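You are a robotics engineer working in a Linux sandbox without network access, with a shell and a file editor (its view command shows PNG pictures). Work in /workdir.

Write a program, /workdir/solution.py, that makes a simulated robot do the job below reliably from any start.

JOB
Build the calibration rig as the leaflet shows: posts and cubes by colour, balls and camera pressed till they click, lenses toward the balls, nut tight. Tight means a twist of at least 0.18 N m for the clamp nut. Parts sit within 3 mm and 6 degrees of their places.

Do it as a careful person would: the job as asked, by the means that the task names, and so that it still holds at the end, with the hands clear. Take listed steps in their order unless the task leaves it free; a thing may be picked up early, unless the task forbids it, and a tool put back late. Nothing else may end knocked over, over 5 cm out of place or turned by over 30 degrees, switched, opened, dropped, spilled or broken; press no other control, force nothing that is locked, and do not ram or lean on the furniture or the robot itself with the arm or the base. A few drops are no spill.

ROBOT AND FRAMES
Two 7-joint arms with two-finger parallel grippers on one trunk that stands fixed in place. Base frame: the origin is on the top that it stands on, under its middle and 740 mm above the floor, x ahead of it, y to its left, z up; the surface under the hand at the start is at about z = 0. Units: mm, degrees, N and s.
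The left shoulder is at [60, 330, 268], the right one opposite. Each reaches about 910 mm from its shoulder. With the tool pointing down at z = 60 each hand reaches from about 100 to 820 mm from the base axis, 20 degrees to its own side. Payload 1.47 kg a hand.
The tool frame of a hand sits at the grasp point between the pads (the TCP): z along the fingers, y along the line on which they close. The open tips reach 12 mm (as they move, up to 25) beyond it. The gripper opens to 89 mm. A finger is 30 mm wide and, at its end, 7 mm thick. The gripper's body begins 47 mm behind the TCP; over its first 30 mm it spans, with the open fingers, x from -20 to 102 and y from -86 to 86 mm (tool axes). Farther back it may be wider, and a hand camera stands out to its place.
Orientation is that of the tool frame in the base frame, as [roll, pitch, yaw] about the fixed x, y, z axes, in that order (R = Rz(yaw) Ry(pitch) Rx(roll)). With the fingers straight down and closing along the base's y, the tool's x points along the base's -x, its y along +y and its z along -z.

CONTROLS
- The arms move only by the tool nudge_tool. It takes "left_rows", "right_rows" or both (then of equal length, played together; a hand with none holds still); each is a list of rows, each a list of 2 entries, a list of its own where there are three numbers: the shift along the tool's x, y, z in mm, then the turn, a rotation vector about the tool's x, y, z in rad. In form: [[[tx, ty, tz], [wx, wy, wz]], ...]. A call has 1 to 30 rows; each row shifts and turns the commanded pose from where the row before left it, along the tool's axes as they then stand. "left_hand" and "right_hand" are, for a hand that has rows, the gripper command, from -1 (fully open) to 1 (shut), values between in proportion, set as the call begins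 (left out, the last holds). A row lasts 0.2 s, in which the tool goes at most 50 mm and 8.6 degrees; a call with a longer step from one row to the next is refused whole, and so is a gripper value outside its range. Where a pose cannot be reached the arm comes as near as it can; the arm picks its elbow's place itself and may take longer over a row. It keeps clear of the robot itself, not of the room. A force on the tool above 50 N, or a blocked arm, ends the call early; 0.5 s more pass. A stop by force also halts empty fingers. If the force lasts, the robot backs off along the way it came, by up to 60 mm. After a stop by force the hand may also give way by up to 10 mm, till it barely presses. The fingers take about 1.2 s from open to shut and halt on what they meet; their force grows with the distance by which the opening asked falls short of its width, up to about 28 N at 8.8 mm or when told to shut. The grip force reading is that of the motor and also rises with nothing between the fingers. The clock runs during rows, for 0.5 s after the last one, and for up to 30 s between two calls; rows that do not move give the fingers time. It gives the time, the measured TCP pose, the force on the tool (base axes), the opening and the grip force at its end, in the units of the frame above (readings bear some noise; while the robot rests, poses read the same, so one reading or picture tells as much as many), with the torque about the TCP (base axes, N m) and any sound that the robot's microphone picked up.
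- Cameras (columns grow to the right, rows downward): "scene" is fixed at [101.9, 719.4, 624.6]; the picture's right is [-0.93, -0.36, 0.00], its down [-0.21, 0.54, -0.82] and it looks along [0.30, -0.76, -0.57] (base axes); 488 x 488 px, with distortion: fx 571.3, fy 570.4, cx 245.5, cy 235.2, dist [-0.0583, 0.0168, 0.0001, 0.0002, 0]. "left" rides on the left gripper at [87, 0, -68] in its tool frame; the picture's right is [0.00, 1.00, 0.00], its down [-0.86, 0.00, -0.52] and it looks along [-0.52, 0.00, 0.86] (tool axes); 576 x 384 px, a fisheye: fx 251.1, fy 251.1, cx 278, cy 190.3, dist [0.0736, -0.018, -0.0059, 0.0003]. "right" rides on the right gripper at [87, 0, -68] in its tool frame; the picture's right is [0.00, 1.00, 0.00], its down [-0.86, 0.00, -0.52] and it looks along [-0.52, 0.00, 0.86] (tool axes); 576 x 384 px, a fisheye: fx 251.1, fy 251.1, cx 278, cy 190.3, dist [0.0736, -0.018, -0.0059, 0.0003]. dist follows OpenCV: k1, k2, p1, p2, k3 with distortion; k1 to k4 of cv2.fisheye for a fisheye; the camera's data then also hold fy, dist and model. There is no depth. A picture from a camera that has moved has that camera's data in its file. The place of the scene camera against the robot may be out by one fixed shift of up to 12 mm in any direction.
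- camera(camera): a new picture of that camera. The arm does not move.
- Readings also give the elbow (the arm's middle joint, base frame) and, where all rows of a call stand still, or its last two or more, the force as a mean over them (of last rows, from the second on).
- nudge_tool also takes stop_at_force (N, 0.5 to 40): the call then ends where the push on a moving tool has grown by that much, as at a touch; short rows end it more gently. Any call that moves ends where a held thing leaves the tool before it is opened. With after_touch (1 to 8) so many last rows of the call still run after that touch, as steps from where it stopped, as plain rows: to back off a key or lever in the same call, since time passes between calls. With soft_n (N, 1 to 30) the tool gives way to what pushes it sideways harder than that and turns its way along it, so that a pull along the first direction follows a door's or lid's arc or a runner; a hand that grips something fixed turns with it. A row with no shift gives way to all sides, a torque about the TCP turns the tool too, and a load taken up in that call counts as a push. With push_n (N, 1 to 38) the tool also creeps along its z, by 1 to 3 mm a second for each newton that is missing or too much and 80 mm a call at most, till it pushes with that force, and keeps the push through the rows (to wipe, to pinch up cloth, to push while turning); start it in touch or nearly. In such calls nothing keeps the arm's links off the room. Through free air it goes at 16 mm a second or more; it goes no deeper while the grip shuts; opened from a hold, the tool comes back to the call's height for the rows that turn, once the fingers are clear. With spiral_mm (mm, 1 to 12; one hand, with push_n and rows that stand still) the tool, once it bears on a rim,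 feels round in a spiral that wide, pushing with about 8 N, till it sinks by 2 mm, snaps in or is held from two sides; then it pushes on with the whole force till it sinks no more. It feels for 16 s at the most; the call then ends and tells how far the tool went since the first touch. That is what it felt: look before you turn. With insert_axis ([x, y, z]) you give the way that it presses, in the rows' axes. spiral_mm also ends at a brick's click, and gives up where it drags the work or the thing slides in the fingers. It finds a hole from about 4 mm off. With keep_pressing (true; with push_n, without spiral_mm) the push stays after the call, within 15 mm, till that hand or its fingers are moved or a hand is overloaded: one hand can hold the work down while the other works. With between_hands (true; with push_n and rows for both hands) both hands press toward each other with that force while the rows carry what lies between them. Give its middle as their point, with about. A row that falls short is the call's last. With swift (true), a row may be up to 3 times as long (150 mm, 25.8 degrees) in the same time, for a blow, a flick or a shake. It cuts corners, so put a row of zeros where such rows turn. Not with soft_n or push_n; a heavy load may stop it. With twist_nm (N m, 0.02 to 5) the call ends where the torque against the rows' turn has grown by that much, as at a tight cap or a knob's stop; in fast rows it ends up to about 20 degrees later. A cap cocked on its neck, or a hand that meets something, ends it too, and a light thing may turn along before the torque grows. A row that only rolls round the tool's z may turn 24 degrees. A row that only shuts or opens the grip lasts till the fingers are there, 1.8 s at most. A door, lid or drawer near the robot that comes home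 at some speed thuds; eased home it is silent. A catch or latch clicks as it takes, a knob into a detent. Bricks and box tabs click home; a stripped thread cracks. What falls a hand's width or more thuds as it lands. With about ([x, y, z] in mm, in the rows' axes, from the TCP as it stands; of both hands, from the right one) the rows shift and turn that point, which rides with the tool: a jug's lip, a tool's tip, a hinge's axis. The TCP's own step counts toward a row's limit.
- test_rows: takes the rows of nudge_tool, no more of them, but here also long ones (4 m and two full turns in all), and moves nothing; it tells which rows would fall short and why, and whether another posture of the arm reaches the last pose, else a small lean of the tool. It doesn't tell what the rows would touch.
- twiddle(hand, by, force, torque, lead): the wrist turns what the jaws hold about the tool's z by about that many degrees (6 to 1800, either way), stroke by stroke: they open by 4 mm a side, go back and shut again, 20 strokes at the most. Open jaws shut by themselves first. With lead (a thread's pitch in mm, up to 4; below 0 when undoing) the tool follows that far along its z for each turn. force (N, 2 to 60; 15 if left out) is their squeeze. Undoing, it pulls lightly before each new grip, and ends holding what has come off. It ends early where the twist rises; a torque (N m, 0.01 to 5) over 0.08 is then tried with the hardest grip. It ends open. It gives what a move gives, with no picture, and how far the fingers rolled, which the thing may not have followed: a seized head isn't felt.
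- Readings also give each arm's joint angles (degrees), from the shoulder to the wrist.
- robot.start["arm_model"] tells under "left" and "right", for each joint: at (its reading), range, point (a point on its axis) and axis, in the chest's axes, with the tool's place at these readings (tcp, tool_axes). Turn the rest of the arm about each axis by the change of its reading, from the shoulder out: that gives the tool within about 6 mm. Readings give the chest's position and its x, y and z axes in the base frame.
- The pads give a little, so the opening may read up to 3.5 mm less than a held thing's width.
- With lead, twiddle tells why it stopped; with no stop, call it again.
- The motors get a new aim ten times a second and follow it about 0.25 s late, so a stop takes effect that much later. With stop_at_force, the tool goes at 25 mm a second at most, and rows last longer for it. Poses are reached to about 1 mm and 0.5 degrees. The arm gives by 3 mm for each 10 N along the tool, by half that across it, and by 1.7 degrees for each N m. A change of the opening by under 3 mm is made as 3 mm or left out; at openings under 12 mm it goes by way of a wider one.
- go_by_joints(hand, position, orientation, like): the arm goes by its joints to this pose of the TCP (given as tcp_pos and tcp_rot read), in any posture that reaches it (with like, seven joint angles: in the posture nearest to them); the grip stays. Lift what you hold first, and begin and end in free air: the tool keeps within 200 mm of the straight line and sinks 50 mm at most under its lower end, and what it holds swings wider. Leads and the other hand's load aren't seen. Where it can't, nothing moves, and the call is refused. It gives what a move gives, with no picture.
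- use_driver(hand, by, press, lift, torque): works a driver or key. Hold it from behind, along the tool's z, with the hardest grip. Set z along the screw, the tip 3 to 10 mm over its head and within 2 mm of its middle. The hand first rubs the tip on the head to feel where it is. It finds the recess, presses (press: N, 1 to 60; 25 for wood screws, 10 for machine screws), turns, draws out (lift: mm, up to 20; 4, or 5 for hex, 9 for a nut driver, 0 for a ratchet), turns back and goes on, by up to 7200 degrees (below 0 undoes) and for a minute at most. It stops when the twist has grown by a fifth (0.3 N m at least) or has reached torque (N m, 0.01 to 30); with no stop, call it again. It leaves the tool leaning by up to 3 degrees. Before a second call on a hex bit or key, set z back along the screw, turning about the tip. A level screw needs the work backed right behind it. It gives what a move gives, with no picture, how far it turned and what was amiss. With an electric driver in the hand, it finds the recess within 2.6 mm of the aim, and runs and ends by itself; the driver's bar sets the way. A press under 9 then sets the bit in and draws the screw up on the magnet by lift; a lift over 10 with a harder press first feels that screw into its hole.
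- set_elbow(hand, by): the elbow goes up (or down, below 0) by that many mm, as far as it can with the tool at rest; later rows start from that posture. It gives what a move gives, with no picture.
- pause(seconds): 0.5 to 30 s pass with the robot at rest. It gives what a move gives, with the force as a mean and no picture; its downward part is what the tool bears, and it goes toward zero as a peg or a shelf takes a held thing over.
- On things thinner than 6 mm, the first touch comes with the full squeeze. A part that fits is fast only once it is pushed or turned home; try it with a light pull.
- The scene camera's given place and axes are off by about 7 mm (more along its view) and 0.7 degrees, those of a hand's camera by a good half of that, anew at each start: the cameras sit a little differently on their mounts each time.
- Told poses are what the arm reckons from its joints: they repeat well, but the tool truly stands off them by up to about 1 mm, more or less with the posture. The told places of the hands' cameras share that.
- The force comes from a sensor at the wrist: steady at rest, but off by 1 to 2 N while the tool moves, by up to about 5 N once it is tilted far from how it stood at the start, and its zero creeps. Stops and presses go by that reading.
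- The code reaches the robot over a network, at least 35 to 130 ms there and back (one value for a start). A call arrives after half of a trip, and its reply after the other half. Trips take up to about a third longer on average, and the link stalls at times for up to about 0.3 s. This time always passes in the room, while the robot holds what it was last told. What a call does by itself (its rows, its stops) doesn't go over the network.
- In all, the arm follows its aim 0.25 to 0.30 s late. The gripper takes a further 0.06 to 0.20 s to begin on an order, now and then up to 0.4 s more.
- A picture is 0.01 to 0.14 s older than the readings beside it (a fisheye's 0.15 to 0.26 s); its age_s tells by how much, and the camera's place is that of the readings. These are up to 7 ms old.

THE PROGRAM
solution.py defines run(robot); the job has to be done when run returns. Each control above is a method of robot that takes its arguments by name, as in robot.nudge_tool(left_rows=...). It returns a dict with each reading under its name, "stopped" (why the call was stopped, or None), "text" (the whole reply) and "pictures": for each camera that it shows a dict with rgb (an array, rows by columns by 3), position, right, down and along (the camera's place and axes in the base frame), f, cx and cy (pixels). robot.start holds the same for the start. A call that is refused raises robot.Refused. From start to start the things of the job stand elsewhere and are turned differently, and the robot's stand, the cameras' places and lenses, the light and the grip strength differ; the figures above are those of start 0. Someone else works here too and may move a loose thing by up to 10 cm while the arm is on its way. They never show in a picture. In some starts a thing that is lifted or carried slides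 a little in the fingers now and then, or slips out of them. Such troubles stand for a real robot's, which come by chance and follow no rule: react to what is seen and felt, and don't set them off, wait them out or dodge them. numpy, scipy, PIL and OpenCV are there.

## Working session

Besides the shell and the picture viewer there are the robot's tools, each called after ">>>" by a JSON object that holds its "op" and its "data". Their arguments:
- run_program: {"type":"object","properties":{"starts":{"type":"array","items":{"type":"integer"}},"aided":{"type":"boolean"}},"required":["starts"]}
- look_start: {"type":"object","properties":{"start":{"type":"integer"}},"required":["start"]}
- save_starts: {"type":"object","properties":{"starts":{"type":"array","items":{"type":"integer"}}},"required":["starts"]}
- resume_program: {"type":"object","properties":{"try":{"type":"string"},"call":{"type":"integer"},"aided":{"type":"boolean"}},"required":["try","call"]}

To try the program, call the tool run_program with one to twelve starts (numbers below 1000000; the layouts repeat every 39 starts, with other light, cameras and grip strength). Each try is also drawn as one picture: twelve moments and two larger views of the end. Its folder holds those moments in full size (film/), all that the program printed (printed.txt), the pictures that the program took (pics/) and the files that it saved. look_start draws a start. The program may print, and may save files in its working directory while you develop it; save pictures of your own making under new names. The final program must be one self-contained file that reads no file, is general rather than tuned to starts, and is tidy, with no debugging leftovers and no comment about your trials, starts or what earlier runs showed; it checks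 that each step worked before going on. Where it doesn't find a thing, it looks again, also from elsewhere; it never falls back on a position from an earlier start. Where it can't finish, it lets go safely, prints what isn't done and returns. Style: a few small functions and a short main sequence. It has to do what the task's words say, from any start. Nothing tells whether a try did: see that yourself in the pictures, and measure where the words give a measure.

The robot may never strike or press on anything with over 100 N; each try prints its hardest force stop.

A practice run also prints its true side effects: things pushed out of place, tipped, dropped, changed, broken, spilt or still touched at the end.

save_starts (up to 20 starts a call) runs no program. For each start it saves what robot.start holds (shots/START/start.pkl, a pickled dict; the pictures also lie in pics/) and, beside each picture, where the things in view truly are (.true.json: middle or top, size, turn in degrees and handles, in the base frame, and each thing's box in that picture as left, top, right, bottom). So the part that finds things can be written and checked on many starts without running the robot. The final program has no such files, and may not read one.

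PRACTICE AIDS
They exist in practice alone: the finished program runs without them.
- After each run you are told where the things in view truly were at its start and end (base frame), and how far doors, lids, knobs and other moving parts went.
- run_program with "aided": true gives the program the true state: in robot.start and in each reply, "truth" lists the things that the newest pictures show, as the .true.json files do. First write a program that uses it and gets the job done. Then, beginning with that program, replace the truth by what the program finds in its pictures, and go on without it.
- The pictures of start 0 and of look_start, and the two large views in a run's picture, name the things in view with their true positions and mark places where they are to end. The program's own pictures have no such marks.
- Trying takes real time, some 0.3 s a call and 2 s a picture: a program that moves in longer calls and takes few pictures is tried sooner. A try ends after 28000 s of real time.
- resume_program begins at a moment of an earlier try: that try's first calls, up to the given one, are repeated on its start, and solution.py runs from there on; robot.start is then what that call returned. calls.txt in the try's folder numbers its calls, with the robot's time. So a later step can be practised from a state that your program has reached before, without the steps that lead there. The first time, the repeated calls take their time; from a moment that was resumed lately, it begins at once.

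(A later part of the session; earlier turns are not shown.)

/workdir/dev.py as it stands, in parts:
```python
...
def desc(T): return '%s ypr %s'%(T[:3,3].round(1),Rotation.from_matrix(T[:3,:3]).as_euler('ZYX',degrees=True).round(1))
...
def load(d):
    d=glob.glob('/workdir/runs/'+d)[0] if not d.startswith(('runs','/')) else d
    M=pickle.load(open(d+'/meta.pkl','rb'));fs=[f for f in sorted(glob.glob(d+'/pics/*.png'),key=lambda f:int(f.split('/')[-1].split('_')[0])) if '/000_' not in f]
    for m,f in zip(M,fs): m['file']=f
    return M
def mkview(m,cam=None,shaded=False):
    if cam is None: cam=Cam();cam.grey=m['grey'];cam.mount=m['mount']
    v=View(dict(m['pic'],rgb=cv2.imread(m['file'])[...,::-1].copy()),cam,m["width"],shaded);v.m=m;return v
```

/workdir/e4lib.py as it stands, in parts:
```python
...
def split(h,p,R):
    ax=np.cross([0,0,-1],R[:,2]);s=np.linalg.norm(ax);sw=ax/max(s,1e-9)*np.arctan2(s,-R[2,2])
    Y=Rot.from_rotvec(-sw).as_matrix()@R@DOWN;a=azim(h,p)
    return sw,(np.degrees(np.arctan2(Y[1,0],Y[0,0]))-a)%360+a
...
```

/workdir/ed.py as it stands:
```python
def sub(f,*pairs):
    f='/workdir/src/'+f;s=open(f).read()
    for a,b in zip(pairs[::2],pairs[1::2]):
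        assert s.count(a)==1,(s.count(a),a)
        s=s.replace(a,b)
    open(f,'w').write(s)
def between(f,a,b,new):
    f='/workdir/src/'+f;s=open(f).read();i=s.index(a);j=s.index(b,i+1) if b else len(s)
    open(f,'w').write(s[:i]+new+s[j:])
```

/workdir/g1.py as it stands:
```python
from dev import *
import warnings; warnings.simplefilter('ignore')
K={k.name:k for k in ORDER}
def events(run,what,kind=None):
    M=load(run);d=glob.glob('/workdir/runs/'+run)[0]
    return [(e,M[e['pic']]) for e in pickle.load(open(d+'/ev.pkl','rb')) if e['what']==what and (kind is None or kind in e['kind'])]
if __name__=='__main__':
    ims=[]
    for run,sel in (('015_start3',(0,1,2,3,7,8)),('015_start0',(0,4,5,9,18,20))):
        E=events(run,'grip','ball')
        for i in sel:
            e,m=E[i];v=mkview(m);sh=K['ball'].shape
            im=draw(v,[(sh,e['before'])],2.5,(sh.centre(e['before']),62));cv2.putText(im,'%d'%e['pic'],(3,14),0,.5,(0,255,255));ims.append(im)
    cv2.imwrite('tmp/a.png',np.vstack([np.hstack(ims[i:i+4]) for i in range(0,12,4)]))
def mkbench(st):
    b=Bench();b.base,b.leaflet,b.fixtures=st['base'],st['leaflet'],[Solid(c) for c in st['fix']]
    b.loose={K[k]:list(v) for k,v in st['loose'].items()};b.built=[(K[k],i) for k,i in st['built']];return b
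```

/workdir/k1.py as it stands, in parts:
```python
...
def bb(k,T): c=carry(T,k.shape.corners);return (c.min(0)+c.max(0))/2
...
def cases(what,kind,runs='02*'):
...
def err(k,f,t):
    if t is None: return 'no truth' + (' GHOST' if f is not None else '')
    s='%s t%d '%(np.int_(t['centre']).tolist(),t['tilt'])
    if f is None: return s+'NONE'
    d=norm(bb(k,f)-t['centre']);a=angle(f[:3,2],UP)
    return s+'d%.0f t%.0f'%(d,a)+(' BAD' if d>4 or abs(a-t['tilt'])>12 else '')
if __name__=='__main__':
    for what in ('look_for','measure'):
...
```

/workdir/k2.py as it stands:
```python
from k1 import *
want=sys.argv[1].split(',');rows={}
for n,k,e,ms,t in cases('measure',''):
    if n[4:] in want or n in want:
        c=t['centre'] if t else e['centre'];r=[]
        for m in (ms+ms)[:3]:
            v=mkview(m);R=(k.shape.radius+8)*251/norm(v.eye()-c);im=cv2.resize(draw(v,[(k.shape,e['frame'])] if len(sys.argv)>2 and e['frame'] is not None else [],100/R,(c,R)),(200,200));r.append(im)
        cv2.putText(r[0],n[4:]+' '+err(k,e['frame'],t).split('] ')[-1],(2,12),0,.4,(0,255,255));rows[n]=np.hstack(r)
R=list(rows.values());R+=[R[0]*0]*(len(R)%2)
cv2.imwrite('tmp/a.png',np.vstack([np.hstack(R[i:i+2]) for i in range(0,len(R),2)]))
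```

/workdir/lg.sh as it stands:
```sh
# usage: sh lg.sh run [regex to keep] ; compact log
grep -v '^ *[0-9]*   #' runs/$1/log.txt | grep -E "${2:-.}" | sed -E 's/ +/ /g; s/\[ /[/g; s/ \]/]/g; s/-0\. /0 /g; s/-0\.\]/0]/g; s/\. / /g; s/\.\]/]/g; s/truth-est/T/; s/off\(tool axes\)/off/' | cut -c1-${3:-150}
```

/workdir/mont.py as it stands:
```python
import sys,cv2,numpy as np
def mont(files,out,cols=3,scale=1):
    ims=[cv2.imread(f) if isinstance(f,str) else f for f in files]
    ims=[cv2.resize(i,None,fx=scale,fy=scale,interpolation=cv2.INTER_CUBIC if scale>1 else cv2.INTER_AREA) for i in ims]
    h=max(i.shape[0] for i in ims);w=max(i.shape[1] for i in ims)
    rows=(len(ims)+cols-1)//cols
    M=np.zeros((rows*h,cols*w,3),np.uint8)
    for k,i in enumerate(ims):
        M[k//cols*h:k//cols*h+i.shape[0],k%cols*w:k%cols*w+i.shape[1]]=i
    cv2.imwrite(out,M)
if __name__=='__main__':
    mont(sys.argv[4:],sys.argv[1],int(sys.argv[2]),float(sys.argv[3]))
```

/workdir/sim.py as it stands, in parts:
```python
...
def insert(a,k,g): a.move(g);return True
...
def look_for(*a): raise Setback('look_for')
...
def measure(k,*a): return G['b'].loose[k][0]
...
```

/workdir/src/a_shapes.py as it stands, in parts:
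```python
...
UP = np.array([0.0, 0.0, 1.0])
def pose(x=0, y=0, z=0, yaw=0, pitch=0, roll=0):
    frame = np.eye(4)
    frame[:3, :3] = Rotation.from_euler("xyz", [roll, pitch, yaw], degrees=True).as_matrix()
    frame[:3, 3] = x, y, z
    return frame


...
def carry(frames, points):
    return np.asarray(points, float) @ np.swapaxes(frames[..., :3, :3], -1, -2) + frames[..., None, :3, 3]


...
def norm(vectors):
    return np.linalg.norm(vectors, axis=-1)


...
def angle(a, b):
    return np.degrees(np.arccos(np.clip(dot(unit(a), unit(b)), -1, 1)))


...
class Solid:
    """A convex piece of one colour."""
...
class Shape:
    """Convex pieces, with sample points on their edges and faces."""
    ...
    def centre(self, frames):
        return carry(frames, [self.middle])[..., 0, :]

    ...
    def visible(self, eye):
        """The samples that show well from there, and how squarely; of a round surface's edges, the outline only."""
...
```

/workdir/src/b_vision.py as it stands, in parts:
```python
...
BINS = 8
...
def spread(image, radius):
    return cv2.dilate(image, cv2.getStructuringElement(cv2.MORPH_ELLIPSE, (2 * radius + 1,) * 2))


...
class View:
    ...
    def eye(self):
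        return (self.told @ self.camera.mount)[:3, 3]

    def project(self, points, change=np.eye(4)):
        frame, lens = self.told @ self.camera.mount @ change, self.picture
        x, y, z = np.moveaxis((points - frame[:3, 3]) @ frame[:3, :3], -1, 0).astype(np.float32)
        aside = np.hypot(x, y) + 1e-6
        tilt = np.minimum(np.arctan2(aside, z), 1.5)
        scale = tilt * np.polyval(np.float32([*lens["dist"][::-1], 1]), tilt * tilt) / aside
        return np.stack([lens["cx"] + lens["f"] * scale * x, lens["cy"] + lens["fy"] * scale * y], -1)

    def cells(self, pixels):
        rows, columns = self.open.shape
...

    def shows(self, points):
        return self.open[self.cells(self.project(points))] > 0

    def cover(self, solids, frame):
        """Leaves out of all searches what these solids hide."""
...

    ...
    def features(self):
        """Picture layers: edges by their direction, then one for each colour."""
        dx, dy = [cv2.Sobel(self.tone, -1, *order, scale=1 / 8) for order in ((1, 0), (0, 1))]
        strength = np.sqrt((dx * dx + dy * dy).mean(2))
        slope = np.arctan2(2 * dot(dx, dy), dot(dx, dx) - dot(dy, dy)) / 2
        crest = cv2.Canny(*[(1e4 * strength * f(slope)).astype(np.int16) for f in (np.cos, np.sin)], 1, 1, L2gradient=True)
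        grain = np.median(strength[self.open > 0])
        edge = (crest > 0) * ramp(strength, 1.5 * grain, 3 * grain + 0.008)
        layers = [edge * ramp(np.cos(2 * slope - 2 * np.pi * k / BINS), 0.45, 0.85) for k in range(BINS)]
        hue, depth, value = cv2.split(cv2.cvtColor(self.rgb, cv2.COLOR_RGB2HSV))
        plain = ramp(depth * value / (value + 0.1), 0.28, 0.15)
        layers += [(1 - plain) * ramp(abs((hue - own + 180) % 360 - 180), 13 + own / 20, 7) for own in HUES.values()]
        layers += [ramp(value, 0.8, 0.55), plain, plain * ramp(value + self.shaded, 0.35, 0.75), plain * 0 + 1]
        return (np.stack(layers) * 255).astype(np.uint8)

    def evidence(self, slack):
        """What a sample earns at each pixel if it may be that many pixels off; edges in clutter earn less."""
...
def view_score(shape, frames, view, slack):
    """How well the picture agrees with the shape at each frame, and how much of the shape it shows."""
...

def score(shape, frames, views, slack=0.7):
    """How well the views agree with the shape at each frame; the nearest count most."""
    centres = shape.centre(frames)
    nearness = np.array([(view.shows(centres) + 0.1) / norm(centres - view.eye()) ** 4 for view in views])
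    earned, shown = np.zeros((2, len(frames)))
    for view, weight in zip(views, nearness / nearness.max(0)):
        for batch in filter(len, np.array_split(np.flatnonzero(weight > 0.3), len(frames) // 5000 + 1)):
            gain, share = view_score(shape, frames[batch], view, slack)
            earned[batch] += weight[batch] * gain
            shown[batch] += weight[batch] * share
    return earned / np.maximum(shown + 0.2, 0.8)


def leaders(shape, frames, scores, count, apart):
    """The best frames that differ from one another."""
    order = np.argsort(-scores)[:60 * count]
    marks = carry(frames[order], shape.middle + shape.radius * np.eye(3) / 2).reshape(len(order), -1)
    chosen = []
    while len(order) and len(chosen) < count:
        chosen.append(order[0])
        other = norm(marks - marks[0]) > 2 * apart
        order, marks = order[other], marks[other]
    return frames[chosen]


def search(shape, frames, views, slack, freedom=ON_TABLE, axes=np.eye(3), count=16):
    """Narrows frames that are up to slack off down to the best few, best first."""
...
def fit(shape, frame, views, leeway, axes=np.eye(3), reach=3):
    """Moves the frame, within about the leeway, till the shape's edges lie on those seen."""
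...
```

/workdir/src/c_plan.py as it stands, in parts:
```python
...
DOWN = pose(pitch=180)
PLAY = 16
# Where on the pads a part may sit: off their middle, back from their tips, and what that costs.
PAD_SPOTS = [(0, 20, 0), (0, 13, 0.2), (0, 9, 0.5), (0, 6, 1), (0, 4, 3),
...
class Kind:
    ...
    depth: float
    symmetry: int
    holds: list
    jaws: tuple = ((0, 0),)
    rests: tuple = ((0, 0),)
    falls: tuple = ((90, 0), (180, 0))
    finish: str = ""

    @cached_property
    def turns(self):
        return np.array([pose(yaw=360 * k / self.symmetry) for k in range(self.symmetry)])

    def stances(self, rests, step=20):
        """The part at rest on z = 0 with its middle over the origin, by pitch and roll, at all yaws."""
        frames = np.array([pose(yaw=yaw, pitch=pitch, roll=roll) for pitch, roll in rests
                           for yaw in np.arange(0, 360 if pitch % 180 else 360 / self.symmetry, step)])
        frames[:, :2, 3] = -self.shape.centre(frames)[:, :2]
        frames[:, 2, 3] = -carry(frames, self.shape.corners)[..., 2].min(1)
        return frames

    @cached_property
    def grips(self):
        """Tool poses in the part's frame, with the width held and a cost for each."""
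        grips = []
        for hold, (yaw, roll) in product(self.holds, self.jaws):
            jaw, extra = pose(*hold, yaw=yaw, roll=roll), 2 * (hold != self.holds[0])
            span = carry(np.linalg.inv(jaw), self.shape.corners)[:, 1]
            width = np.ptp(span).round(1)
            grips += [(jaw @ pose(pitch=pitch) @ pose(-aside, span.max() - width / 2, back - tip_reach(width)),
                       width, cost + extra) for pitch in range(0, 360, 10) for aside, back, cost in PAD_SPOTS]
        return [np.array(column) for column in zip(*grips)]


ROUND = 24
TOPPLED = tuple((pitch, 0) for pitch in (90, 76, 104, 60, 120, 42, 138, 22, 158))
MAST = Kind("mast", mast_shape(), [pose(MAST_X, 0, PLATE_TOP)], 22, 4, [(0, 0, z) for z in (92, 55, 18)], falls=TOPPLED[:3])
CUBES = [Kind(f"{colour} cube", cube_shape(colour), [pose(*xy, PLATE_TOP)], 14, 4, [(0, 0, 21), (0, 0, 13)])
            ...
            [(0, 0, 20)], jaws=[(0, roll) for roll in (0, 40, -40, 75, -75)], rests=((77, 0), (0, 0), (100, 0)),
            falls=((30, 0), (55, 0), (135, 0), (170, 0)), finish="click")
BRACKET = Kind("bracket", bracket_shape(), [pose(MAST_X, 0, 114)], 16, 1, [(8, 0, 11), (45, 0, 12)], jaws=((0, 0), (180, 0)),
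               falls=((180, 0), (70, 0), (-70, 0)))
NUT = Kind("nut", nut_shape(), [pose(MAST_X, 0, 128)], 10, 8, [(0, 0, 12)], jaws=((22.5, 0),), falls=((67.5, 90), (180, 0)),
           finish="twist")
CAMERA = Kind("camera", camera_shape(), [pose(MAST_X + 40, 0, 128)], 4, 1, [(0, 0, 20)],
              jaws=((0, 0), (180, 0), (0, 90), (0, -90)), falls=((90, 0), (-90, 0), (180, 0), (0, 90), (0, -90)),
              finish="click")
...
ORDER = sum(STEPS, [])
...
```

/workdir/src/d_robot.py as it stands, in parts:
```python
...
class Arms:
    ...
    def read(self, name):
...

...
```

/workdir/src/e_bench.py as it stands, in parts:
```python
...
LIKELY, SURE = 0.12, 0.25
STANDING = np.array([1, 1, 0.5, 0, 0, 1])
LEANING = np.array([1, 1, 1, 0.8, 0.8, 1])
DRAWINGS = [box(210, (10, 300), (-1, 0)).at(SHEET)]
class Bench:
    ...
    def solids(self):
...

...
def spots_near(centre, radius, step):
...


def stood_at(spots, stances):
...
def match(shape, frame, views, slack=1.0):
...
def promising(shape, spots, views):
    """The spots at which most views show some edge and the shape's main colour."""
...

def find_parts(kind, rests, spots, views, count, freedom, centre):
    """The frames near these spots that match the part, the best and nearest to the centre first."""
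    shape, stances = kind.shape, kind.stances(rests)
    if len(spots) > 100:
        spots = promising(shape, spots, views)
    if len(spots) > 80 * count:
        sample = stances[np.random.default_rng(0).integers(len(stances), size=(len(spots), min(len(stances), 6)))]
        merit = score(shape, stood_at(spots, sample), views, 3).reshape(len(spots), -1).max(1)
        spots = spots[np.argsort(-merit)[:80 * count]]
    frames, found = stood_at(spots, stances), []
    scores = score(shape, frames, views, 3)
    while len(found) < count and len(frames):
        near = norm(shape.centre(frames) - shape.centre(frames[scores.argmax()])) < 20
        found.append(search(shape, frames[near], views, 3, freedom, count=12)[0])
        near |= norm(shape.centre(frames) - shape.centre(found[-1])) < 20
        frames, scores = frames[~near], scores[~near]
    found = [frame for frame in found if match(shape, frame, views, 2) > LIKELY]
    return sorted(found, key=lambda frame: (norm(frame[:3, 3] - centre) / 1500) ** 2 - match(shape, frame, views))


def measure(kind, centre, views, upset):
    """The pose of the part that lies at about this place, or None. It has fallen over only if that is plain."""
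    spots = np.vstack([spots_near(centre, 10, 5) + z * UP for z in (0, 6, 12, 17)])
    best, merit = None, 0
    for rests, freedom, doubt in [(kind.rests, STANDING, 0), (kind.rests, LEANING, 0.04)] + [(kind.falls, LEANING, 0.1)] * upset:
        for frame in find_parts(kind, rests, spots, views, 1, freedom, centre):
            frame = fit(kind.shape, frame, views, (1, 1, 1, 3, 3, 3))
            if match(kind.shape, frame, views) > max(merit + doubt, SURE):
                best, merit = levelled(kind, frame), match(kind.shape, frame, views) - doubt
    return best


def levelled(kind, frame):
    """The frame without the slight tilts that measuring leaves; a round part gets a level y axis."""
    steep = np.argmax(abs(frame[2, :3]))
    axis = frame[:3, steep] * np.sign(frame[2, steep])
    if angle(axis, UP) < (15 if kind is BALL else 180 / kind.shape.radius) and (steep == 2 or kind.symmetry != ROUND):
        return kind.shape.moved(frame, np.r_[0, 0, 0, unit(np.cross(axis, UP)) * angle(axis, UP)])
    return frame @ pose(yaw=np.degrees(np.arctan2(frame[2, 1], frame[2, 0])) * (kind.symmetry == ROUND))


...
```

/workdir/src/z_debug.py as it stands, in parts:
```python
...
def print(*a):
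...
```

```bash
cd /workdir && export OMP_NUM_THREADS=1; for k in mast cube post ball bracket nut camera; do echo "## $k"; python k1.py $k 2>&1 | cut -c1-1800; done
```

```text
## mast
look_for 1:21 m[494,313,22] t103 d7 t106 BAD; 22:21 m[359,68,63] t0 d1 t1; 29:21 m[300,241,10] t90 d3 t86; 29:32 m[490,-328,10] t90 d3 t89; 29:48 m[340,-328,10] t90 d18 t106 BAD; 29:54 m[340,-328,10] t90 d196 t105 BAD; 29:60 m[340,-328,10] t90 d30 t104 BAD; 35:21 m[244,89,10] t90 d2 t91; 35:27 m[311,83,10] t90 d2 t92; 35:37 m[310,329,10] t90 d212 t101 BAD; 35:50 m[310,329,10] t90 d330 t100 BAD; 35:56 m[310,329,10] t90 d348 t91 BAD; 35:62 m[310,329,10] t90 d128 t104 BAD; 6:21 m[441,139,10] t90 d1 t90; 6:31 m[445,-61,10] t90 d15 t89 BAD; 6:37 m[445,-61,10] t90 d169 t102 BAD; 6:50 m[445,-61,10] t90 d284 t4 BAD; 6:56 m[445,-61,10] t90 d150 t74 BAD; 6:62 m[445,-61,10] t90 d17 t106 BAD
measure 1:24 m[494,313,22] t103 d6 t103 BAD; 1:28 m[204,-14,10] t90 d1 t90; 1:32 m[190,-12,10] t90 d7 t90 BAD; 1:36 m[200,-21,10] t90 d12 t90 BAD; 1:40 m[180,-25,10] t90 d18 t90 BAD; 1:44 m[223,-18,10] t90 d16 t90 BAD; 1:48 m[196,-4,10] t90 d13 t90 BAD; 29:24 m[300,241,10] t90 d4 t90 BAD; 29:28 m[491,-330,10] t90 d3 t85; 29:35 m[490,-328,10] t90 d1 t90; 29:39 m[340,-328,10] t90 NONE; 29:51 m[340,-328,10] t90 NONE; 29:57 mno truth; 29:63 m[340,-328,10] t90 NONE; 35:24 m[244,89,10] t90 NONE; 35:30 m[311,83,10] t90 d2 t90; 35:34 m[310,329,10] t90 NONE; 35:40 mno truth; 35:53 mno truth; 35:59 mno truth; 35:65 mno truth; 6:24 m[441,139,10] t90 d1 t90; 6:28 m[445,-61,10] t90 NONE; 6:34 m[445,-61,10] t90 NONE; 6:40 mno truth; 6:53 mno truth; 6:59 mno truth; 6:65 m[445,-61,10] t90 NONE
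## cube
look_for 1:55 o[234,271,17] t180 d1 t179; 17:18 o[93,-107,17] t0 d2 t91 BAD; 17:30 g[179,-145,17] t0 d1 t88 BAD; 2:26 o[337,288,23] t32 d27 t174 BAD; 2:32 o[337,288,23] t32 d6 t171 BAD; 2:48 g[502,108,22] t90 d7 t90 BAD; 2:54 g[502,108,22] t90 d10 t87 BAD; 2:69 g[502,108,22] t90 d10 t93 BAD; 29:69 o[241,119,29] t0 d5 t169 BAD; 35:76 g[283,136,17] t0 d1 t86 BAD; 5:26 o[355,-94,25] t24 d5 t81 BAD; 5:42 g[361,138,17] t0 d0 t90 BAD; 6:71 o[143,165,17] t90 d3 t4 BAD
measure 1:58 o[234,271,17] t180 d1 t180; 1:62 o[265,76,17] t90 d0 t90; 1:66 o[266,75,17] t90 d0 t90; 2:29 o[337,288,23] t32 NONE; 2:35 o[337,288,23] t32 d6 t172 BAD; 2:39 o[166,158,17] t90 d1 t90; 2:51 g[502,108,22] t90 NONE; 2:57 g[502,108,22] t90 d1 t90; 2:60 g[502,108,22] t90 d3 t91; 2:63 g[502,108,22] t90 d2 t90; 2:66 g[502,108,22] t90 NONE; 2:72 g[502,108,22] t90 d6 t90 BAD; 2:75 g[502,108,22] t90 d2 t90; 5:29 o[355,-94,25] t24 d5 t78 BAD; 6:74 o[143,165,17] t90 d1 t0 BAD; 6:79 o[280,300,17] t90 d1 t0 BAD
## post
look_for 1:82 b[475,-48,58] t0 d109 t160 BAD; 1:88 b[475,-48,58] t0 d20 t156 BAD; 1:105 b[423,-104,17] t75 d107 t157 BAD; 1:111 b[423,-104,17] t75 d143 t155 BAD; 1:117 b[423,-104,17] t75 d64 t154 BAD; 1:123 b[423,-104,17] t75 d162 t135 BAD; 1:132 y[441,-14,48] t0 d127 t153 BAD; 1:138 y[441,-14,48] t0 d24 t157 BAD; 1:151 y[448,-139,39] t0 d201 t122 BAD; 1:157 y[448,-139,39] t0 d6 t162 BAD; 1:164 y[379,32,18] t90 d1 t89; 1:194 b[423,-104,17] t75 d22 t138 BAD; 1:210 y[297,45,6] t90 d79 t153 BAD; 17:42 b[532,-158,46] t0 d137 t154 BAD; 2:81 b[440,-155,62] t0 d90 t138 BAD; 22:43 b[395,-364,62] t0 d53 t141 BAD; 22:49 b[395,-364,62] t0 d10 t158 BAD; 22:62 b[356,-256,18] t75 d120 t156 BAD; 22:68 b[356,-256,18] t75 d170 t136 BAD; 29:86 b[530,-93,6] t90 d3 t91; 29:113 b[507,-317,6] t90 d2 t89; 29:123 b[552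,-331,6] t90 d1 t89; 35:88 b[389,-297,62] t0 d105 t142 BAD; 35:94 b[389,-297,62] t0 d23 t157 BAD; 35:107 b[371,-221,46] t0 d131 t154 BAD; 35:113 b[371,-221,46] t0 d252 t158 BAD; 35:119 b[371,-221,46] t0 d144 t135 BAD; 35:125 b[371,-221,46] t0 d249 t159 BAD; 35:134 y[356,-256,17] t71 d51 t138 BAD; 35:140 y[356,-256,17] t71 d5 t108 BAD; 35:192 b[326,-185,6] t90 d4 t91; 35:199 b[379,-121,16] t76 d154 t138 BAD; 5:54 b[448,-242,49] t0 d52 t138 BAD; 5:60 b[448,-242,49] t0 d14 t1 BAD; 5:101 y[355,179,6] t90 d168 t151 BAD; 5:107 y[355,179,6] t90 d1 t91; 5:125 r[166,-39,38] t0 d3 t170 BAD; 5:144 y[344,203,6] t90 d2 t91
measure 1:85 bno truth; 1:91 b[475,-48,58] t0 d8 t158 BAD; 1:108 bno truth; 1:120 bno truth; 1:126 b[470,37,58] t0 d9 t165 BAD; 1:135 yno truth; 1:141 y[441,-14,48] t0 d4 t0 BAD; 1:154 yno truth; 1:167 y[379,32,18] t90 d1 t90; 1:171 y[264,16,6] t90 d2 t88; 1:197 b[423,-104,17] t75 d2 t75; 1:203 y[270,14,6] t90 d1 t90; 1:207 yno truth; 1:213 yno truth GHOST; 22:65 bno truth; 29:89 b[530,-93,6] t90 d2 t91; 29:93 b[505,-331,6] t90 d3 t90; 29:97 b[505,-329,6] t90 d6 t90 BAD; 29:101 b[505,-326,6] t90 d6 t90 BAD; 29:105 b[504,-326,6] t90 d7 t93 BAD; 29:109 b[504,-332,6] t90 d2 t90; 29:116 b[507,-317,6] t90 d1 t90; 29:120 bno truth; 29:126 b[552,-331,6] t90 d1 t90; 29:150 b[505,-326,6] t90 d1 t90; 29:154 b[505,-334,6] t90 d7 t93 BAD; 29:158 b[505,-325,6] t90 d1 t90; 29:162 b[505,-333,6] t90 d1 t90; 29:166 b[505,-328,6] t90 d0 t90; 29:170 b[505,-328,6] t90 d1 t90; 35:97 b[389,-297,62] t0 d4 t0 BAD; 35:103 b[398,-392,49] t0 d12 t0 BAD; 35:110 bno truth; 35:116 b[282,-4,58] t0 d2 t165 BAD; 35:122 bno truth; 35:128 b[282,-4,58] t0 d6 t0 BAD; 35:137 y[337,-291,39] t11 d7 t165 BAD; 35:143 y[356,-256,17] t71 d5 t113 BAD; 35:147 y[356,-256,17] t71 d2 t71; 35:151 y[313,319,26] t90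 d6 t90 BAD; 35:155 y[314,319,26] t90 d2 t91; 35:159 y[314,319,26] t90 d2 t90; 35:163 y[314,318,26] t90 d1 t90; 35:167 y[312,319,26] t90 d1 t90; 35:171 y[309,319,26] t90 d7 t90 BAD; 35:195 b[326,-185,6] t90 d6 t91 BAD; 35:202 b[282,-4,58] t0 d24 t136 BAD; 35:209 y[309,319,26] t90 d2 t91; 35:213 y[309,319,26] t90 d5 t92 BAD; 35:217 yno truth; 35:220 y[337,-291,39] t11 d5 t169 BAD; 35:224 y[319,-215,6] t90 d3 t90; 35:228 y[325,-212,6] t90 d6 t89 BAD; 5:81 yno truth GHOST; 5:85 y[341,220,6] t90 d1 t91; 5:89 y[401,147,6] t90 d3 t93; 5:93 y[352,182,6] t90 d4 t91; 5:97 y[357,182,6] t90 d2 t90; 5:104 yno truth; 5:110
## ball
look_for 1:225 b[365,-267,11] t76 d3 t69; 1:244 b[268,-94,11] t76 d211 t78 BAD; 1:261 b[268,-95,11] t76 d88 t15 BAD; 1:273 b[268,-95,11] t76 d2 t77; 29:180 b[363,-97,11] t76 d2 t66; 29:202 b[204,-394,11] t76 d5 t83 BAD; 29:215 b[423,-30,11] t76 d2 t75; 35:240 b[199,-209,14] t124 d1 t134; 35:250 b[347,-224,16] t0 d1 t5; 5:170 bno truth GHOST; 5:181 b[162,-126,11] t77 d3 t69; 5:204 b[178,-327,11] t76 d119 t34 BAD; 5:210 b[178,-327,11] t76 d7 t69 BAD; 5:223 b[315,-107,12] t98 d3 t94
measure 1:228 b[365,-267,11] t76 d2 t76; 1:232 b[504,-332,11] t76 d3 t75; 1:247 b[480,-107,11] t77 d2 t77; 1:251 b[261,20,11] t77 d1 t76; 1:257 b[172,-162,11] t77 d2 t77; 1:264 b[181,-77,11] t76 d2 t76; 1:270 bno truth; 1:276 b[268,-95,11] t76 d2 t77; 29:183 b[363,-97,11] t76 d2 t76; 29:186 b[92,7,11] t77 d3 t76; 29:192 bno truth GHOST; 29:198 b[222,-287,11] t77 d2 t76; 29:205 b[204,-394,11] t76 d3 t74; 29:218 b[423,-30,11] t76 d1 t75; 35:243 b[199,-209,14] t124 d1 t124; 35:263 b[216,-456,11] t77 d1 t78; 5:173 b[328,-190,19] t0 d41 t76 BAD; 5:177 bno truth GHOST; 5:184 b[162,-126,11] t77 d1 t77; 5:188 b[346,-327,11] t77 d1 t77; 5:200 b[252,-342,11] t77 d2 t75; 5:207 b[168,-210,11]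 t77 d1 t77; 5:213 b[178,-327,11] t76 d2 t76; 5:226 b[315,-107,12] t98 d2 t99; 5:230 b[491,-325,11] t76 d1 t76
## bracket
look_for 5:239 b[455,333,9] t174 d2 t176; 5:264 b[475,-382,9] t174 d1 t178
measure 5:242 b[455,333,9] t174 d2 t175; 5:246 b[476,-332,9] t174 d1 t175; 5:250 b[475,-352,9] t0 d6 t176 BAD; 5:254 bno truth; 5:267 b[475,-382,9] t174 d1 t174; 5:271 b[475,-350,9] t0 d4 t0 BAD
## nut
look_for 5:280 nno truth GHOST; 5:286 nno truth GHOST; 5:292 nno truth GHOST; 5:298 nno truth GHOST; 5:311 nno truth GHOST
measure 5:283 nno truth; 5:289 nno truth; 5:295 nno truth; 5:301 nno truth; 5:314 nno truth GHOST; 5:317 nno truth GHOST; 5:320 nno truth GHOST
## camera
look_for 
measure 
```

```bash
cd /workdir && export OMP_NUM_THREADS=1; python k2.py 29:97,29:93,35:151,35:171,5:97,1:167,29:39,6:28,1:40,35:24 && echo ok; sh lg.sh 020_start5 'DROP|nut' 170 | tail -22 | head -8
```

```text
ok
4076 FIND nut 52 []
4076 FIND nut 52 []
4076 PRINT nut: it isn't where it was seen
4076 INSTALL nut 0 call 2040
4133 FIND nut 41122 ['[392 62 14] 0.28', '[130 -12 12] 0.28', '[459 269 26] 0.29', '[523 -541 13] 0.32', '[199 35 5] 0.11']
4167 FIND nut 52 ['[397 65 8] 0.20']
4167 FIND nut 52 ['[392 61 7] 0.19']
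4167 FIND nut 52 ['[400 61 9] 0.31']
```

View /workdir/tmp/a.png

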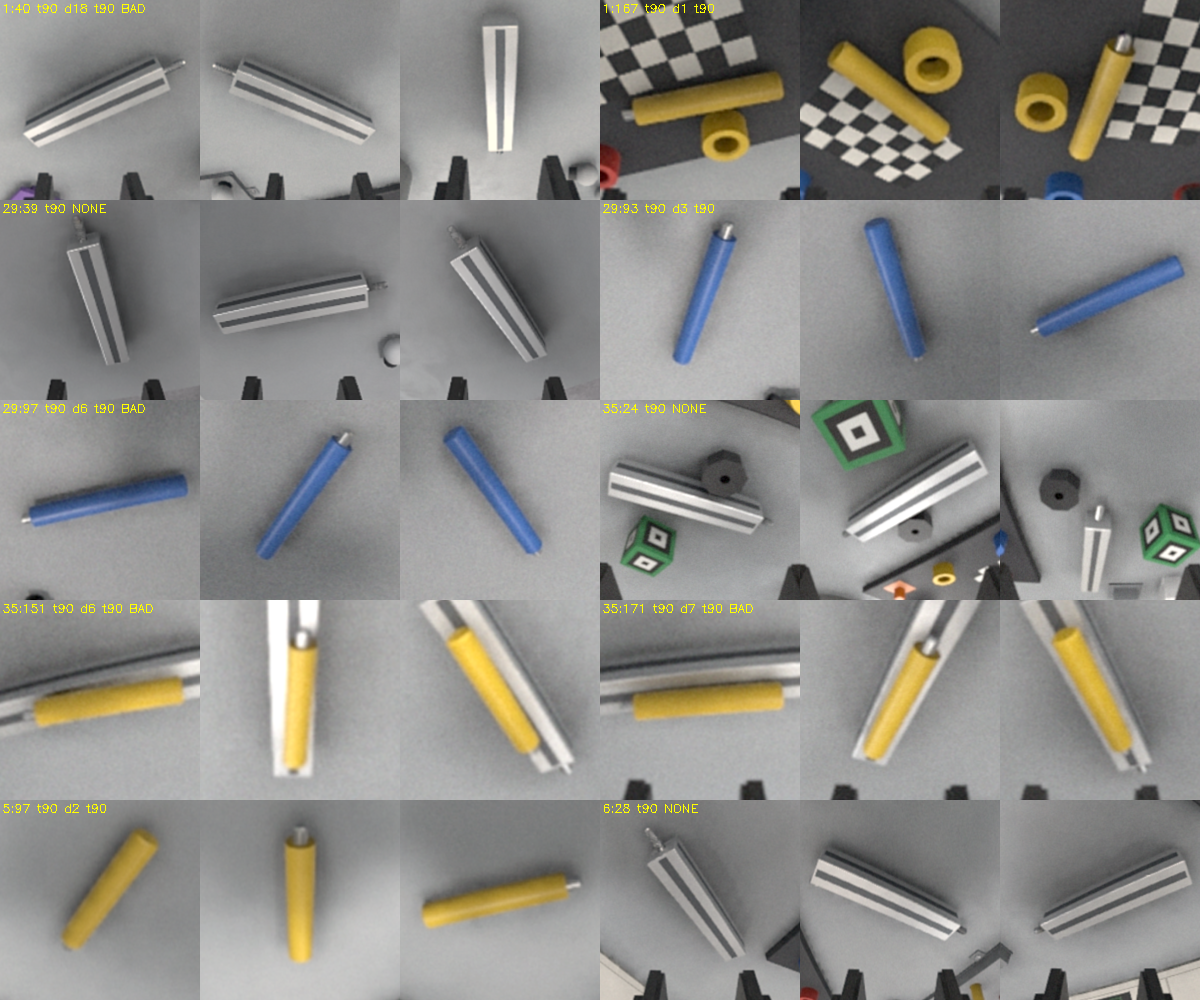

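```bash
cd /workdir && export OMP_NUM_THREADS=1; cp -r src src_bak020; cat > k3.py <<'E'
# usage: k3.py look|measure KIND [case,case] ; re-runs the finding code on logged views
from k1 import *
import os
if os.environ.get('X'): exec(open(os.environ['X']).read(), sys.modules['dev'].__dict__)
import dev
def redo(what,k,e,ms):
    b=mkbench(e['st']);V=[mkview(m) for m in ms]
    for v in V: v.cover(DRAWINGS,b.leaflet)
    if what=='measure': return dev.measure(k,e['centre'],V,True),V
    dev.change_to=lambda *a:0;dev.look_at=lambda *a:V;sc=[V,[]];dev.scan=lambda *a:sc.pop()
    class A: hand='left'
    n=len(b.loose[k]);dev.look_for(A,b,k,e['place'],0)
    return (b.loose[k][0] if len(b.loose[k])>n else None),V
def one(a):
    n,k,e,ms,t=C[a];t0=time.time();f,V=redo(what,k,e,ms);s=err(k,f,t).split('] ')[-1]
    if what=='look_for': s=s.replace(' BAD','')+(' BAD' if t and f is not None and norm((bb(k,f)-t['centre'])[:2])>12 else '')
    return n[4:]+'*'*(len(V)>3),s,-1 if f is None else dev.match(k.shape,f,V),time.time()-t0
if __name__=='__main__':
    import multiprocessing as mp
    what={'look':'look_for'}.get(sys.argv[1],sys.argv[1])
    for kind in sys.argv[2].split(','):
        C=[c for c in cases(what,kind,os.environ.get('R','02*')) if (what=='look_for' or c[2]['upset']) and (len(sys.argv)<4 or c[0][4:] in sys.argv[3].split(','))]
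        C=C[::int(os.environ.get('EVERY',1))]
        with mp.Pool(2) as p: R=p.map(one,range(len(C)),1)
        bad=[r for r in R if any(w in r[1] for w in('BAD','NONE','GHOST'))];good=[r[2] for r in R if r not in bad and r[2]>-1]
        print(kind,what,'%d/%d bad, %.0fs each; good scores'%(len(bad),len(R),np.mean([r[3] for r in R])),np.percentile(good or [0],[0,20,50,100]),'\n  ','; '.join('%s %s %.2f'%(r[0],r[1].replace(' BAD','').replace('no truth ',''),r[2]) for r in bad),flush=True)
E
cat > /tmp/t.py <<'E'
import sys;sys.path.insert(0,'/workdir')
from k3 import *
n,k,e,ms,t=next(cases('measure','post'));v=mkview(ms[0]);F=stood_at(spots_near(e['centre'],20,5),k.stances(k.falls));print(len(F));k.shape.aspects
for i in range(2):
    t0=time.time();score(k.shape,F,[v],3);print((time.time()-t0)/len(F)*1e6,'us')
E
python /tmp/t.py; sh lg.sh 020_start5 'DROP|nut|bracket' 130 | grep -v FIND | head -40 | tail -32
```

```text
7938
20.080352796658847 us
7.907549540201822 us
3426 PLAN bracket left seated cost 1.6 w 56.0 tilts 0 0 hold [0 0 15.6]
3442 DROP at [472.8 339.3 96.5]
3447 PRINT bracket: it slipped out of the fingers
3490 SEEN bracket [434.6 324.7 14.3] [23.8 -5.5 179.9] 0.85 T [0.3 -0.5 1.9] yaw 24.0 tilt 174
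3492 PLAN bracket left VIA [475 -351 18.1] [90 0 180] cost 28.9 w 56.0 tilts 25 30 hold [-21 0 35.7]
3552 SEEN bracket [476.8 -354.2 15] [90 -5.3 179.8] 0.85 T [-0.9 0.3 1.2] yaw 90.0 tilt 174
3553 PLAN bracket right VIA [475 -331.3 12.7] [-90 -70 0] cost 18.1 w 56.0 tilts 55 50 hold [7.9 0 49.7]
3599 SEEN bracket [472.1 -368 18.8] [86.1 -3.6 178] 0.38 T [1.1 -5.6 -1.8] yaw -90.0 tilt 0
3600 PLAN bracket right VIA [475 -331.3 12.7] [-90 -70 0] cost 18.6 w 56.0 tilts 56 50 hold [7.9 0 49.7]
3647 PRINT bracket: it isn't where it was seen
3647 INSTALL bracket 0 call 1769
3724 SEEN bracket [474.9 -404.7 15.1] [88.8 -5.5 179.7] 0.81 T [-0.5 0.8 1.1] yaw 89.0 tilt 174
3725 PLAN bracket right VIA [475 -331.3 12.7] [-90 -70 0] cost 18.9 w 56.0 tilts 54 50 hold [7.9 0 49.7]
3773 SEEN bracket [475.1 -325 -1.6] [-91.7 0 0] 0.35 T [0.5 -4 1.6] yaw -90.0 tilt 0
3773 PLAN bracket right seated cost 1.5 w 56.0 tilts 0 0 hold [-8 0 14.6]
3804 GRIP bracket foot [-2.7 0.6 -3.1] rot [0.3 0.8 -0.9] 0.34->0.70 T [-2.1 1 -0.8] yaw 175.0 tilt 0
3837 INSERT bracket True off [4.4 -2.4 -1] dz 0.9 F [-0.8, 0.5, 1.7] 
3842 SEATED bracket True [-0.2 0.1 -0.1] 0.7 deg 0.48 T [-2.1 0.3 -1] yaw 173.0 tilt 5
3842 INSTALL nut 0 call 1889
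3852 SEEN nut [467.6 48.6 0.3] [34.2 0 0] 0.72 
3852 PLAN nut right seated cost 1.8 w 26.8 tilts 0 0 hold [0 0 18.8]
3870 DROP at [369.6 -3.4 197.6]
3874 PRINT nut: it slipped out of the fingers
3916 PRINT nut: it isn't where it was seen
3972 PRINT nut: it isn't where it was seen
4015 PRINT nut: it isn't where it was seen
4076 PRINT nut: it isn't where it was seen
4076 INSTALL nut 0 call 2040
4167 SEEN nut [408.7 60.4 10.4] [-95.3 63.2 91.3] 0.27 
4167 PRINT nut: no grip reaches it
4189 SEEN nut [394.9 66.6 2.1] [28.8 0 0] 0.30 
4190 PRINT nut: no grip reaches it
```

```bash
cd /workdir && export OMP_NUM_THREADS=1; cat > /tmp/e.py <<'E'
import sys;sys.path.insert(0,'/workdir')
from ed import *
between('b_vision.py','def score(','def leaders','''def score(shape, frames, views, slack=0.7):
    """How well the three nearest views agree with the shape at each frame."""
    centres, used = shape.centre(frames), min(len(views), 3)
    nearness = np.array([(view.shows(centres) + 0.5) / norm(centres - view.eye()) for view in views])
    weights = nearness / nearness.max(0) * (nearness >= np.sort(nearness, 0)[-used])
    earned, shown = np.zeros((2, len(frames)))
    for view, weight in zip(views, weights):
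        for batch in filter(len, np.array_split(np.flatnonzero(weight), len(frames) // 1000 + 1)):
            gain, share = view_score(shape, frames[batch], view, slack)
            earned[batch] += weight[batch] * gain
            shown[batch] += weight[batch] * share
    return earned / np.maximum(shown + 0.2 * used, 0.8)


''')
sub('b_vision.py','''    @cached_property
    def tone(self):
        return np.log(self.rgb + 0.3)

''','','cv2.Sobel(self.tone,','cv2.Sobel(np.log(self.rgb + 0.3),')
between('c_plan.py','    def stances(','    @cached_property\n    def grips','''    @cached_property
    def leans(self):
        return tuple(product(range(15, 180, 15), range(0, 360 // self.symmetry, 45)))

    @cached_property
    def twins(self):
        """Flips and slides after which the part may look much the same."""
        middle = self.shape.solids[0].corners.mean(0)
        return np.array([pose(*middle + slide * self.shape.radius * UP) @ flip @ pose(*-middle)
                         for slide in np.linspace(-0.3, 0.3, 13) for flip in FLIPS])

    def stances(self, rests, step=20):
        """The part at rest on z = 0 with its middle over the origin, by tilt and spin about its axis, at all yaws."""
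        frames = np.array([pose(yaw=yaw, pitch=tilt) @ pose(yaw=spin) for tilt, spin in rests
                           for yaw in np.arange(0, 360 if tilt % 180 else 360 / self.symmetry, step)])
        frames[:, :2, 3] = -self.shape.centre(frames)[:, :2]
        frames[:, 2, 3] = -carry(frames, self.shape.corners)[..., 2].min(1)
        return frames

''')
sub('c_plan.py','PLAY = 16\n','FLIPS = [pose(), pose(yaw=180)] + [pose(**{axis: turn}) for axis in ("pitch", "roll") for turn in (90, 180, 270)]\nPLAY = 16\n',
'TOPPLED = tuple((pitch, 0) for pitch in (90, 76, 104, 60, 120, 42, 138, 22, 158))\n','TOPPLED = ((90, 0),)\n','TOPPLED[:3]','TOPPLED',
'falls=((30, 0), (55, 0), (135, 0), (170, 0))','falls=()','falls=((180, 0), (70, 0), (-70, 0))','falls=((174.5, 180), (70, 0), (70, 180))',
'falls=((67.5, 90), (180, 0))','falls=((90, 22.5), (180, 0))','falls=((90, 0), (-90, 0), (180, 0), (0, 90), (0, -90))','falls=((90, 0), (90, 90), (90, 180), (90, 270), (180, 0))')
between('e_bench.py','def find_parts(','def levelled','''def find_parts(kind, rests, spots, views, count, freedom, centre):
    """The frames near these spots that match the part, the best and nearest to the centre first."""
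    shape, stances = kind.shape, kind.stances(rests, min(20, 600 / kind.shape.radius))
    if len(spots) > 100:
        spots = promising(shape, spots, views)
    if len(spots) > 80 * count:
        sample = stances[np.random.default_rng(0).integers(len(stances), size=(len(spots), min(len(stances), 6)))]
        merit = score(shape, stood_at(spots, sample), views, 3).reshape(len(spots), -1).max(1)
        spots = spots[np.argsort(-merit)[:80 * count]]
    frames, found = stood_at(spots, stances), []
    scores = score(shape, frames, views, 3)
    while len(found) < count and len(frames):
        near = norm(shape.centre(frames) - shape.centre(frames[scores.argmax()])) < 20
        best = search(shape, frames[near], views, 3, freedom, count=12)[0]
        found.append(best if rests is kind.rests else search(shape, best @ kind.twins, views, 1.5, freedom, count=12)[0])
        near |= norm(shape.centre(frames) - shape.centre(found[-1])) < 20
        frames, scores = frames[~near], scores[~near]
    found = [frame for frame in found if match(shape, frame, views, 2) > LIKELY]
    return sorted(found, key=lambda frame: (norm(frame[:3, 3] - centre) / 1500) ** 2 - match(shape, frame, views))


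def measure(kind, centre, views, upset):
    """The pose of the part that lies at about this place, or None. The less likely ways to lie have to match better."""
    spots = np.vstack([spots_near(centre, 10, 5) + z * UP for z in (0, 6, 12, 17)])
    ways = [(kind.rests, STANDING, 0), (kind.rests, LEANING, 0.04)]
    ways += [(kind.rests[:1] + kind.falls, STANDING, 0.02), (kind.leans, LEANING, 0.06)] * upset
    best, merit = None, 0
    for rests, freedom, doubt in ways:
        for frame in find_parts(kind, rests, spots, views, 1, freedom, centre):
            frame = fit(kind.shape, frame, views, (1, 1, 1, 3, 3, 3))
            if match(kind.shape, frame, views) > max(merit + doubt, SURE):
                best, merit = levelled(kind, frame), match(kind.shape, frame, views) - doubt
    return best


''')
E
python /tmp/e.py; python - <<'E'
from dev import *
print(desc(BRACKET.stances(BRACKET.falls[:1],90)[0]))
E
time EVERY=2 python k3.py measure mast,post; python k3.py measure cube,bracket
```

```text
[-21.8  -0.   15.6] ypr [  0.   -5.5 180. ]
mast measure 3/15 bad, 2s each; good scores [0.34 0.36 0.39 0.41] 
   1:24 t103 d5 t103 0.31; 1:32 t90 d4 t90 0.39; 35:59 GHOST 0.27
post measure 21/43 bad, 1s each; good scores [0.56 0.6  0.63 0.69] 
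   1:95 t0 d7 t180 0.76; 1:147 t0 d7 t180 0.63; 1:160 t0 d7 t180 0.55; 1:191 t0 d14 t180 0.60; 1:213 GHOST -0.04; 22:52 t0 d7 t180 0.67; 29:158 t90 d6 t90 0.59; 35:91 t0 d7 t180 0.69; 35:103 t0 d7 t180 0.59; 35:116 t0 d2 t173 0.45; 35:128 t0 d9 t180 0.34; 35:143 t71 d5 t110 0.53; 35:159 t90 d7 t91 0.56; 35:206 t0 NONE -1.00; 35:213 t90 d6 t91 0.57; 35:220 t11 d6 t169 0.51; 5:63 t0 d7 t180 0.71; 5:81 GHOST 0.64; 5:97 t90 d5 t90 0.61; 5:110 t90 d6 t90 0.67; 5:134 t0 d7 t180 0.58
cube measure 6/22 bad, 2s each; good scores [0.48 0.58 0.6  0.64] 
   2:29 t32 NONE -1.00; 2:35 t32 d1 t90 0.63; 2:57 t90 d0 t67 0.51; 5:29 t24 d1 t108 0.60; 6:74 t90 d1 t0 0.60; 6:79 t90 d1 t0 0.61
bracket measure 2/6 bad, 6s each; good scores [0.72 0.73 0.75 0.76] 
   5:250 t0 d6 t180 0.42; 5:271 t0 d4 t175 0.48
real	0m40.509s
user	1m16.923s
sys	0m1.126s
```

```bash
cd /workdir && export OMP_NUM_THREADS=1; cat > k4.py <<'E'
from k3 import *
import multiprocessing as mp
def get(a):
    n,k,e,ms,t=C[a];return redo('measure',k,e,ms)[0]
C=[c for kind in ('mast','post','cube','bracket','nut','camera') for c in cases('measure',kind) if c[4] and (c[2]['upset'] or kind in('nut','camera'))]
with mp.Pool(2) as p: R=p.map(get,range(len(C)),1)
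pickle.dump([(n,k.name,ms,t,f) for (n,k,e,ms,t),f in zip(C,R) if f is not None],open('tmp/fl.pkl','wb'))
E
time python k4.py; cat > k5.py <<'E'
from k1 import *
D=pickle.load(open('tmp/fl.pkl','rb'))
def dense(k):
    S=[Solid(s.corners,'grey' if 'post' in k.name and s.colour=='any' else s.colour) for s in k.shape.solids]
    return Shape(S,1.0)
DS={k.name:dense(k) for k in ORDER}
def parts(sh,f,V):
    o=np.zeros(4)
    for v in V:
        s,w=sh.visible(carry(np.linalg.inv(f),[v.eye()])[0]);p=v.project(carry(f,sh.points[s]));al=v.project(carry(f,sh.points[s]+sh.along[s]))-p
        sl=np.round(np.arctan2(al[:,0],-al[:,1])*BINS/np.pi).astype(int)%BINS;E=sh.colour[s]<0;c=v.cells(p);w=w*v.open[c]
        if not hasattr(v,'d1'): v.d1=np.stack([spread(l,1) for l in v.features[:BINS]])
        o+=[(v.d1[(sl,*c)]/255*w)[E].sum(),w[E].sum(),((v.features[(BINS+sh.colour[s],*c)]/255-1)*w)[~E].sum(),(v.evidence(1)[(sl,*c)]/100*w)[E].sum()]
    return o
out={}
for n,kn,ms,t,f in D:
    k=K[kn];body=k.shape.solids[0].corners;m=pose(*body.mean(0));T=[m@fl@np.linalg.inv(m) for fl in FLIPS]
    T=[f@x for x in T if norm(np.ptp(carry(x,body),axis=0)-np.ptp(body,axis=0))<1]
    bad=np.array([norm(bb(k,x)-t['centre'])+abs(angle(x[:3,2],UP)-t['tilt'])/4 for x in T]);ok=bad<bad.min()+1.5
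    if ok.all(): continue
    V=[mkview(m) for m in ms];P=np.array([parts(DS[kn],x,V) for x in T]);cr=np.stack([P[:,0]-.4*P[:,1],P[:,3],P[:,2]],1)
    out.setdefault(kn.split()[-1],[]).append((n[4:],t['tilt'],cr[ok].max(0)-cr[~ok].max(0)))
for kn,L in out.items():
    A=np.array([l[2] for l in L]);print(kn,len(L),'wrong',(A<0).sum(0),'median',np.median(A,0),'min',A.min(0))
    print('  ',' '.join('%s t%d %s'%(n,t,np.int_(a).tolist()) for n,t,a in L if (a<0).any())[:900])
E
python k5.py
```

```text
mast 21 wrong [0 0 3] median [41.53 35.49  0.  ] min [12.39 13.01 -2.83]
   1:24 t103 [23, 13, -2] 1:32 t90 [42, 36, 0] 22:24 t0 [44, 65, 0]
post 69 wrong [11 10 27] median [13.71 14.84  2.42] min [-29.66 -19.07 -50.43]
   1:91 t0 [3, 11, -6] 1:95 t0 [13, 26, -28] 1:101 t0 [8, 24, -27] 1:114 t0 [-25, -17, 0] 1:126 t0 [-25, -10, 4] 1:141 t0 [27, 40, -25] 1:147 t0 [19, 35, -36] 1:160 t0 [14, 31, -35] 1:171 t90 [24, 22, 0] 1:185 t0 [11, 28, -13] 1:191 t0 [-29, -19, -50] 1:203 t90 [15, 13, -1] 22:52 t0 [6, 20, -23] 22:58 t0 [3, 19, -16] 29:109 t90 [7, 5, -1] 35:91 t0 [9, 23, -6] 35:97 t0 [-23, -8, -4] 35:103 t0 [7, 23, -18] 35:116 t0 [-24, -10, 10] 35:128 t0 [-17, 0, -25] 35:137 t11 [6, 22, -21] 35:147 t71 [-4, 0, 6] 35:155 t90 [-5, -5, 5] 35:171 t90 [-5, -5, 10] 35:202 t0 [15, 27, -19] 35:209 t90 [-4, -5, 6] 35:213 t90 [-1, -2, 11] 35:220 t11 [18, 33, -30] 35:224 t90 [10, 8, -5] 5:57 t0 [8, 23, -20] 5:63 t0 [30, 46, -29] 5:69 t0 [19, 33, -25] 5:110 t90 [11, 9, -3] 5:128 t0 [16, 31, -25] 5:134 t0 [14, 30, -18]
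cube 21 wrong [1 2 3] median [27.69 29.77 13.31] min [-17.56 -22.82 -10.6 ]
   2:35 t32 [25, 29, -3] 2:57 t90 [2, -12, 11] 6:74 t90 [0, 0, -2] 6:79 t90 [-17, -22, -10]
bracket 5 wrong [1 0 3] median [271.99 203.19  -0.38] min [-11.85  39.22 -75.13]
   5:250 t0 [-11, 39, -75] 5:267 t174 [274, 207, 0] 5:271 t0 [18, 72, -57]
real	1m36.492s
user	3m3.119s
sys	0m1.785s
```

```bash
cd /workdir && export OMP_NUM_THREADS=1; python k2.py 6:74,6:79,2:29,2:35,2:57,5:29,5:250,5:271 && echo ok
```

```text
ok
```

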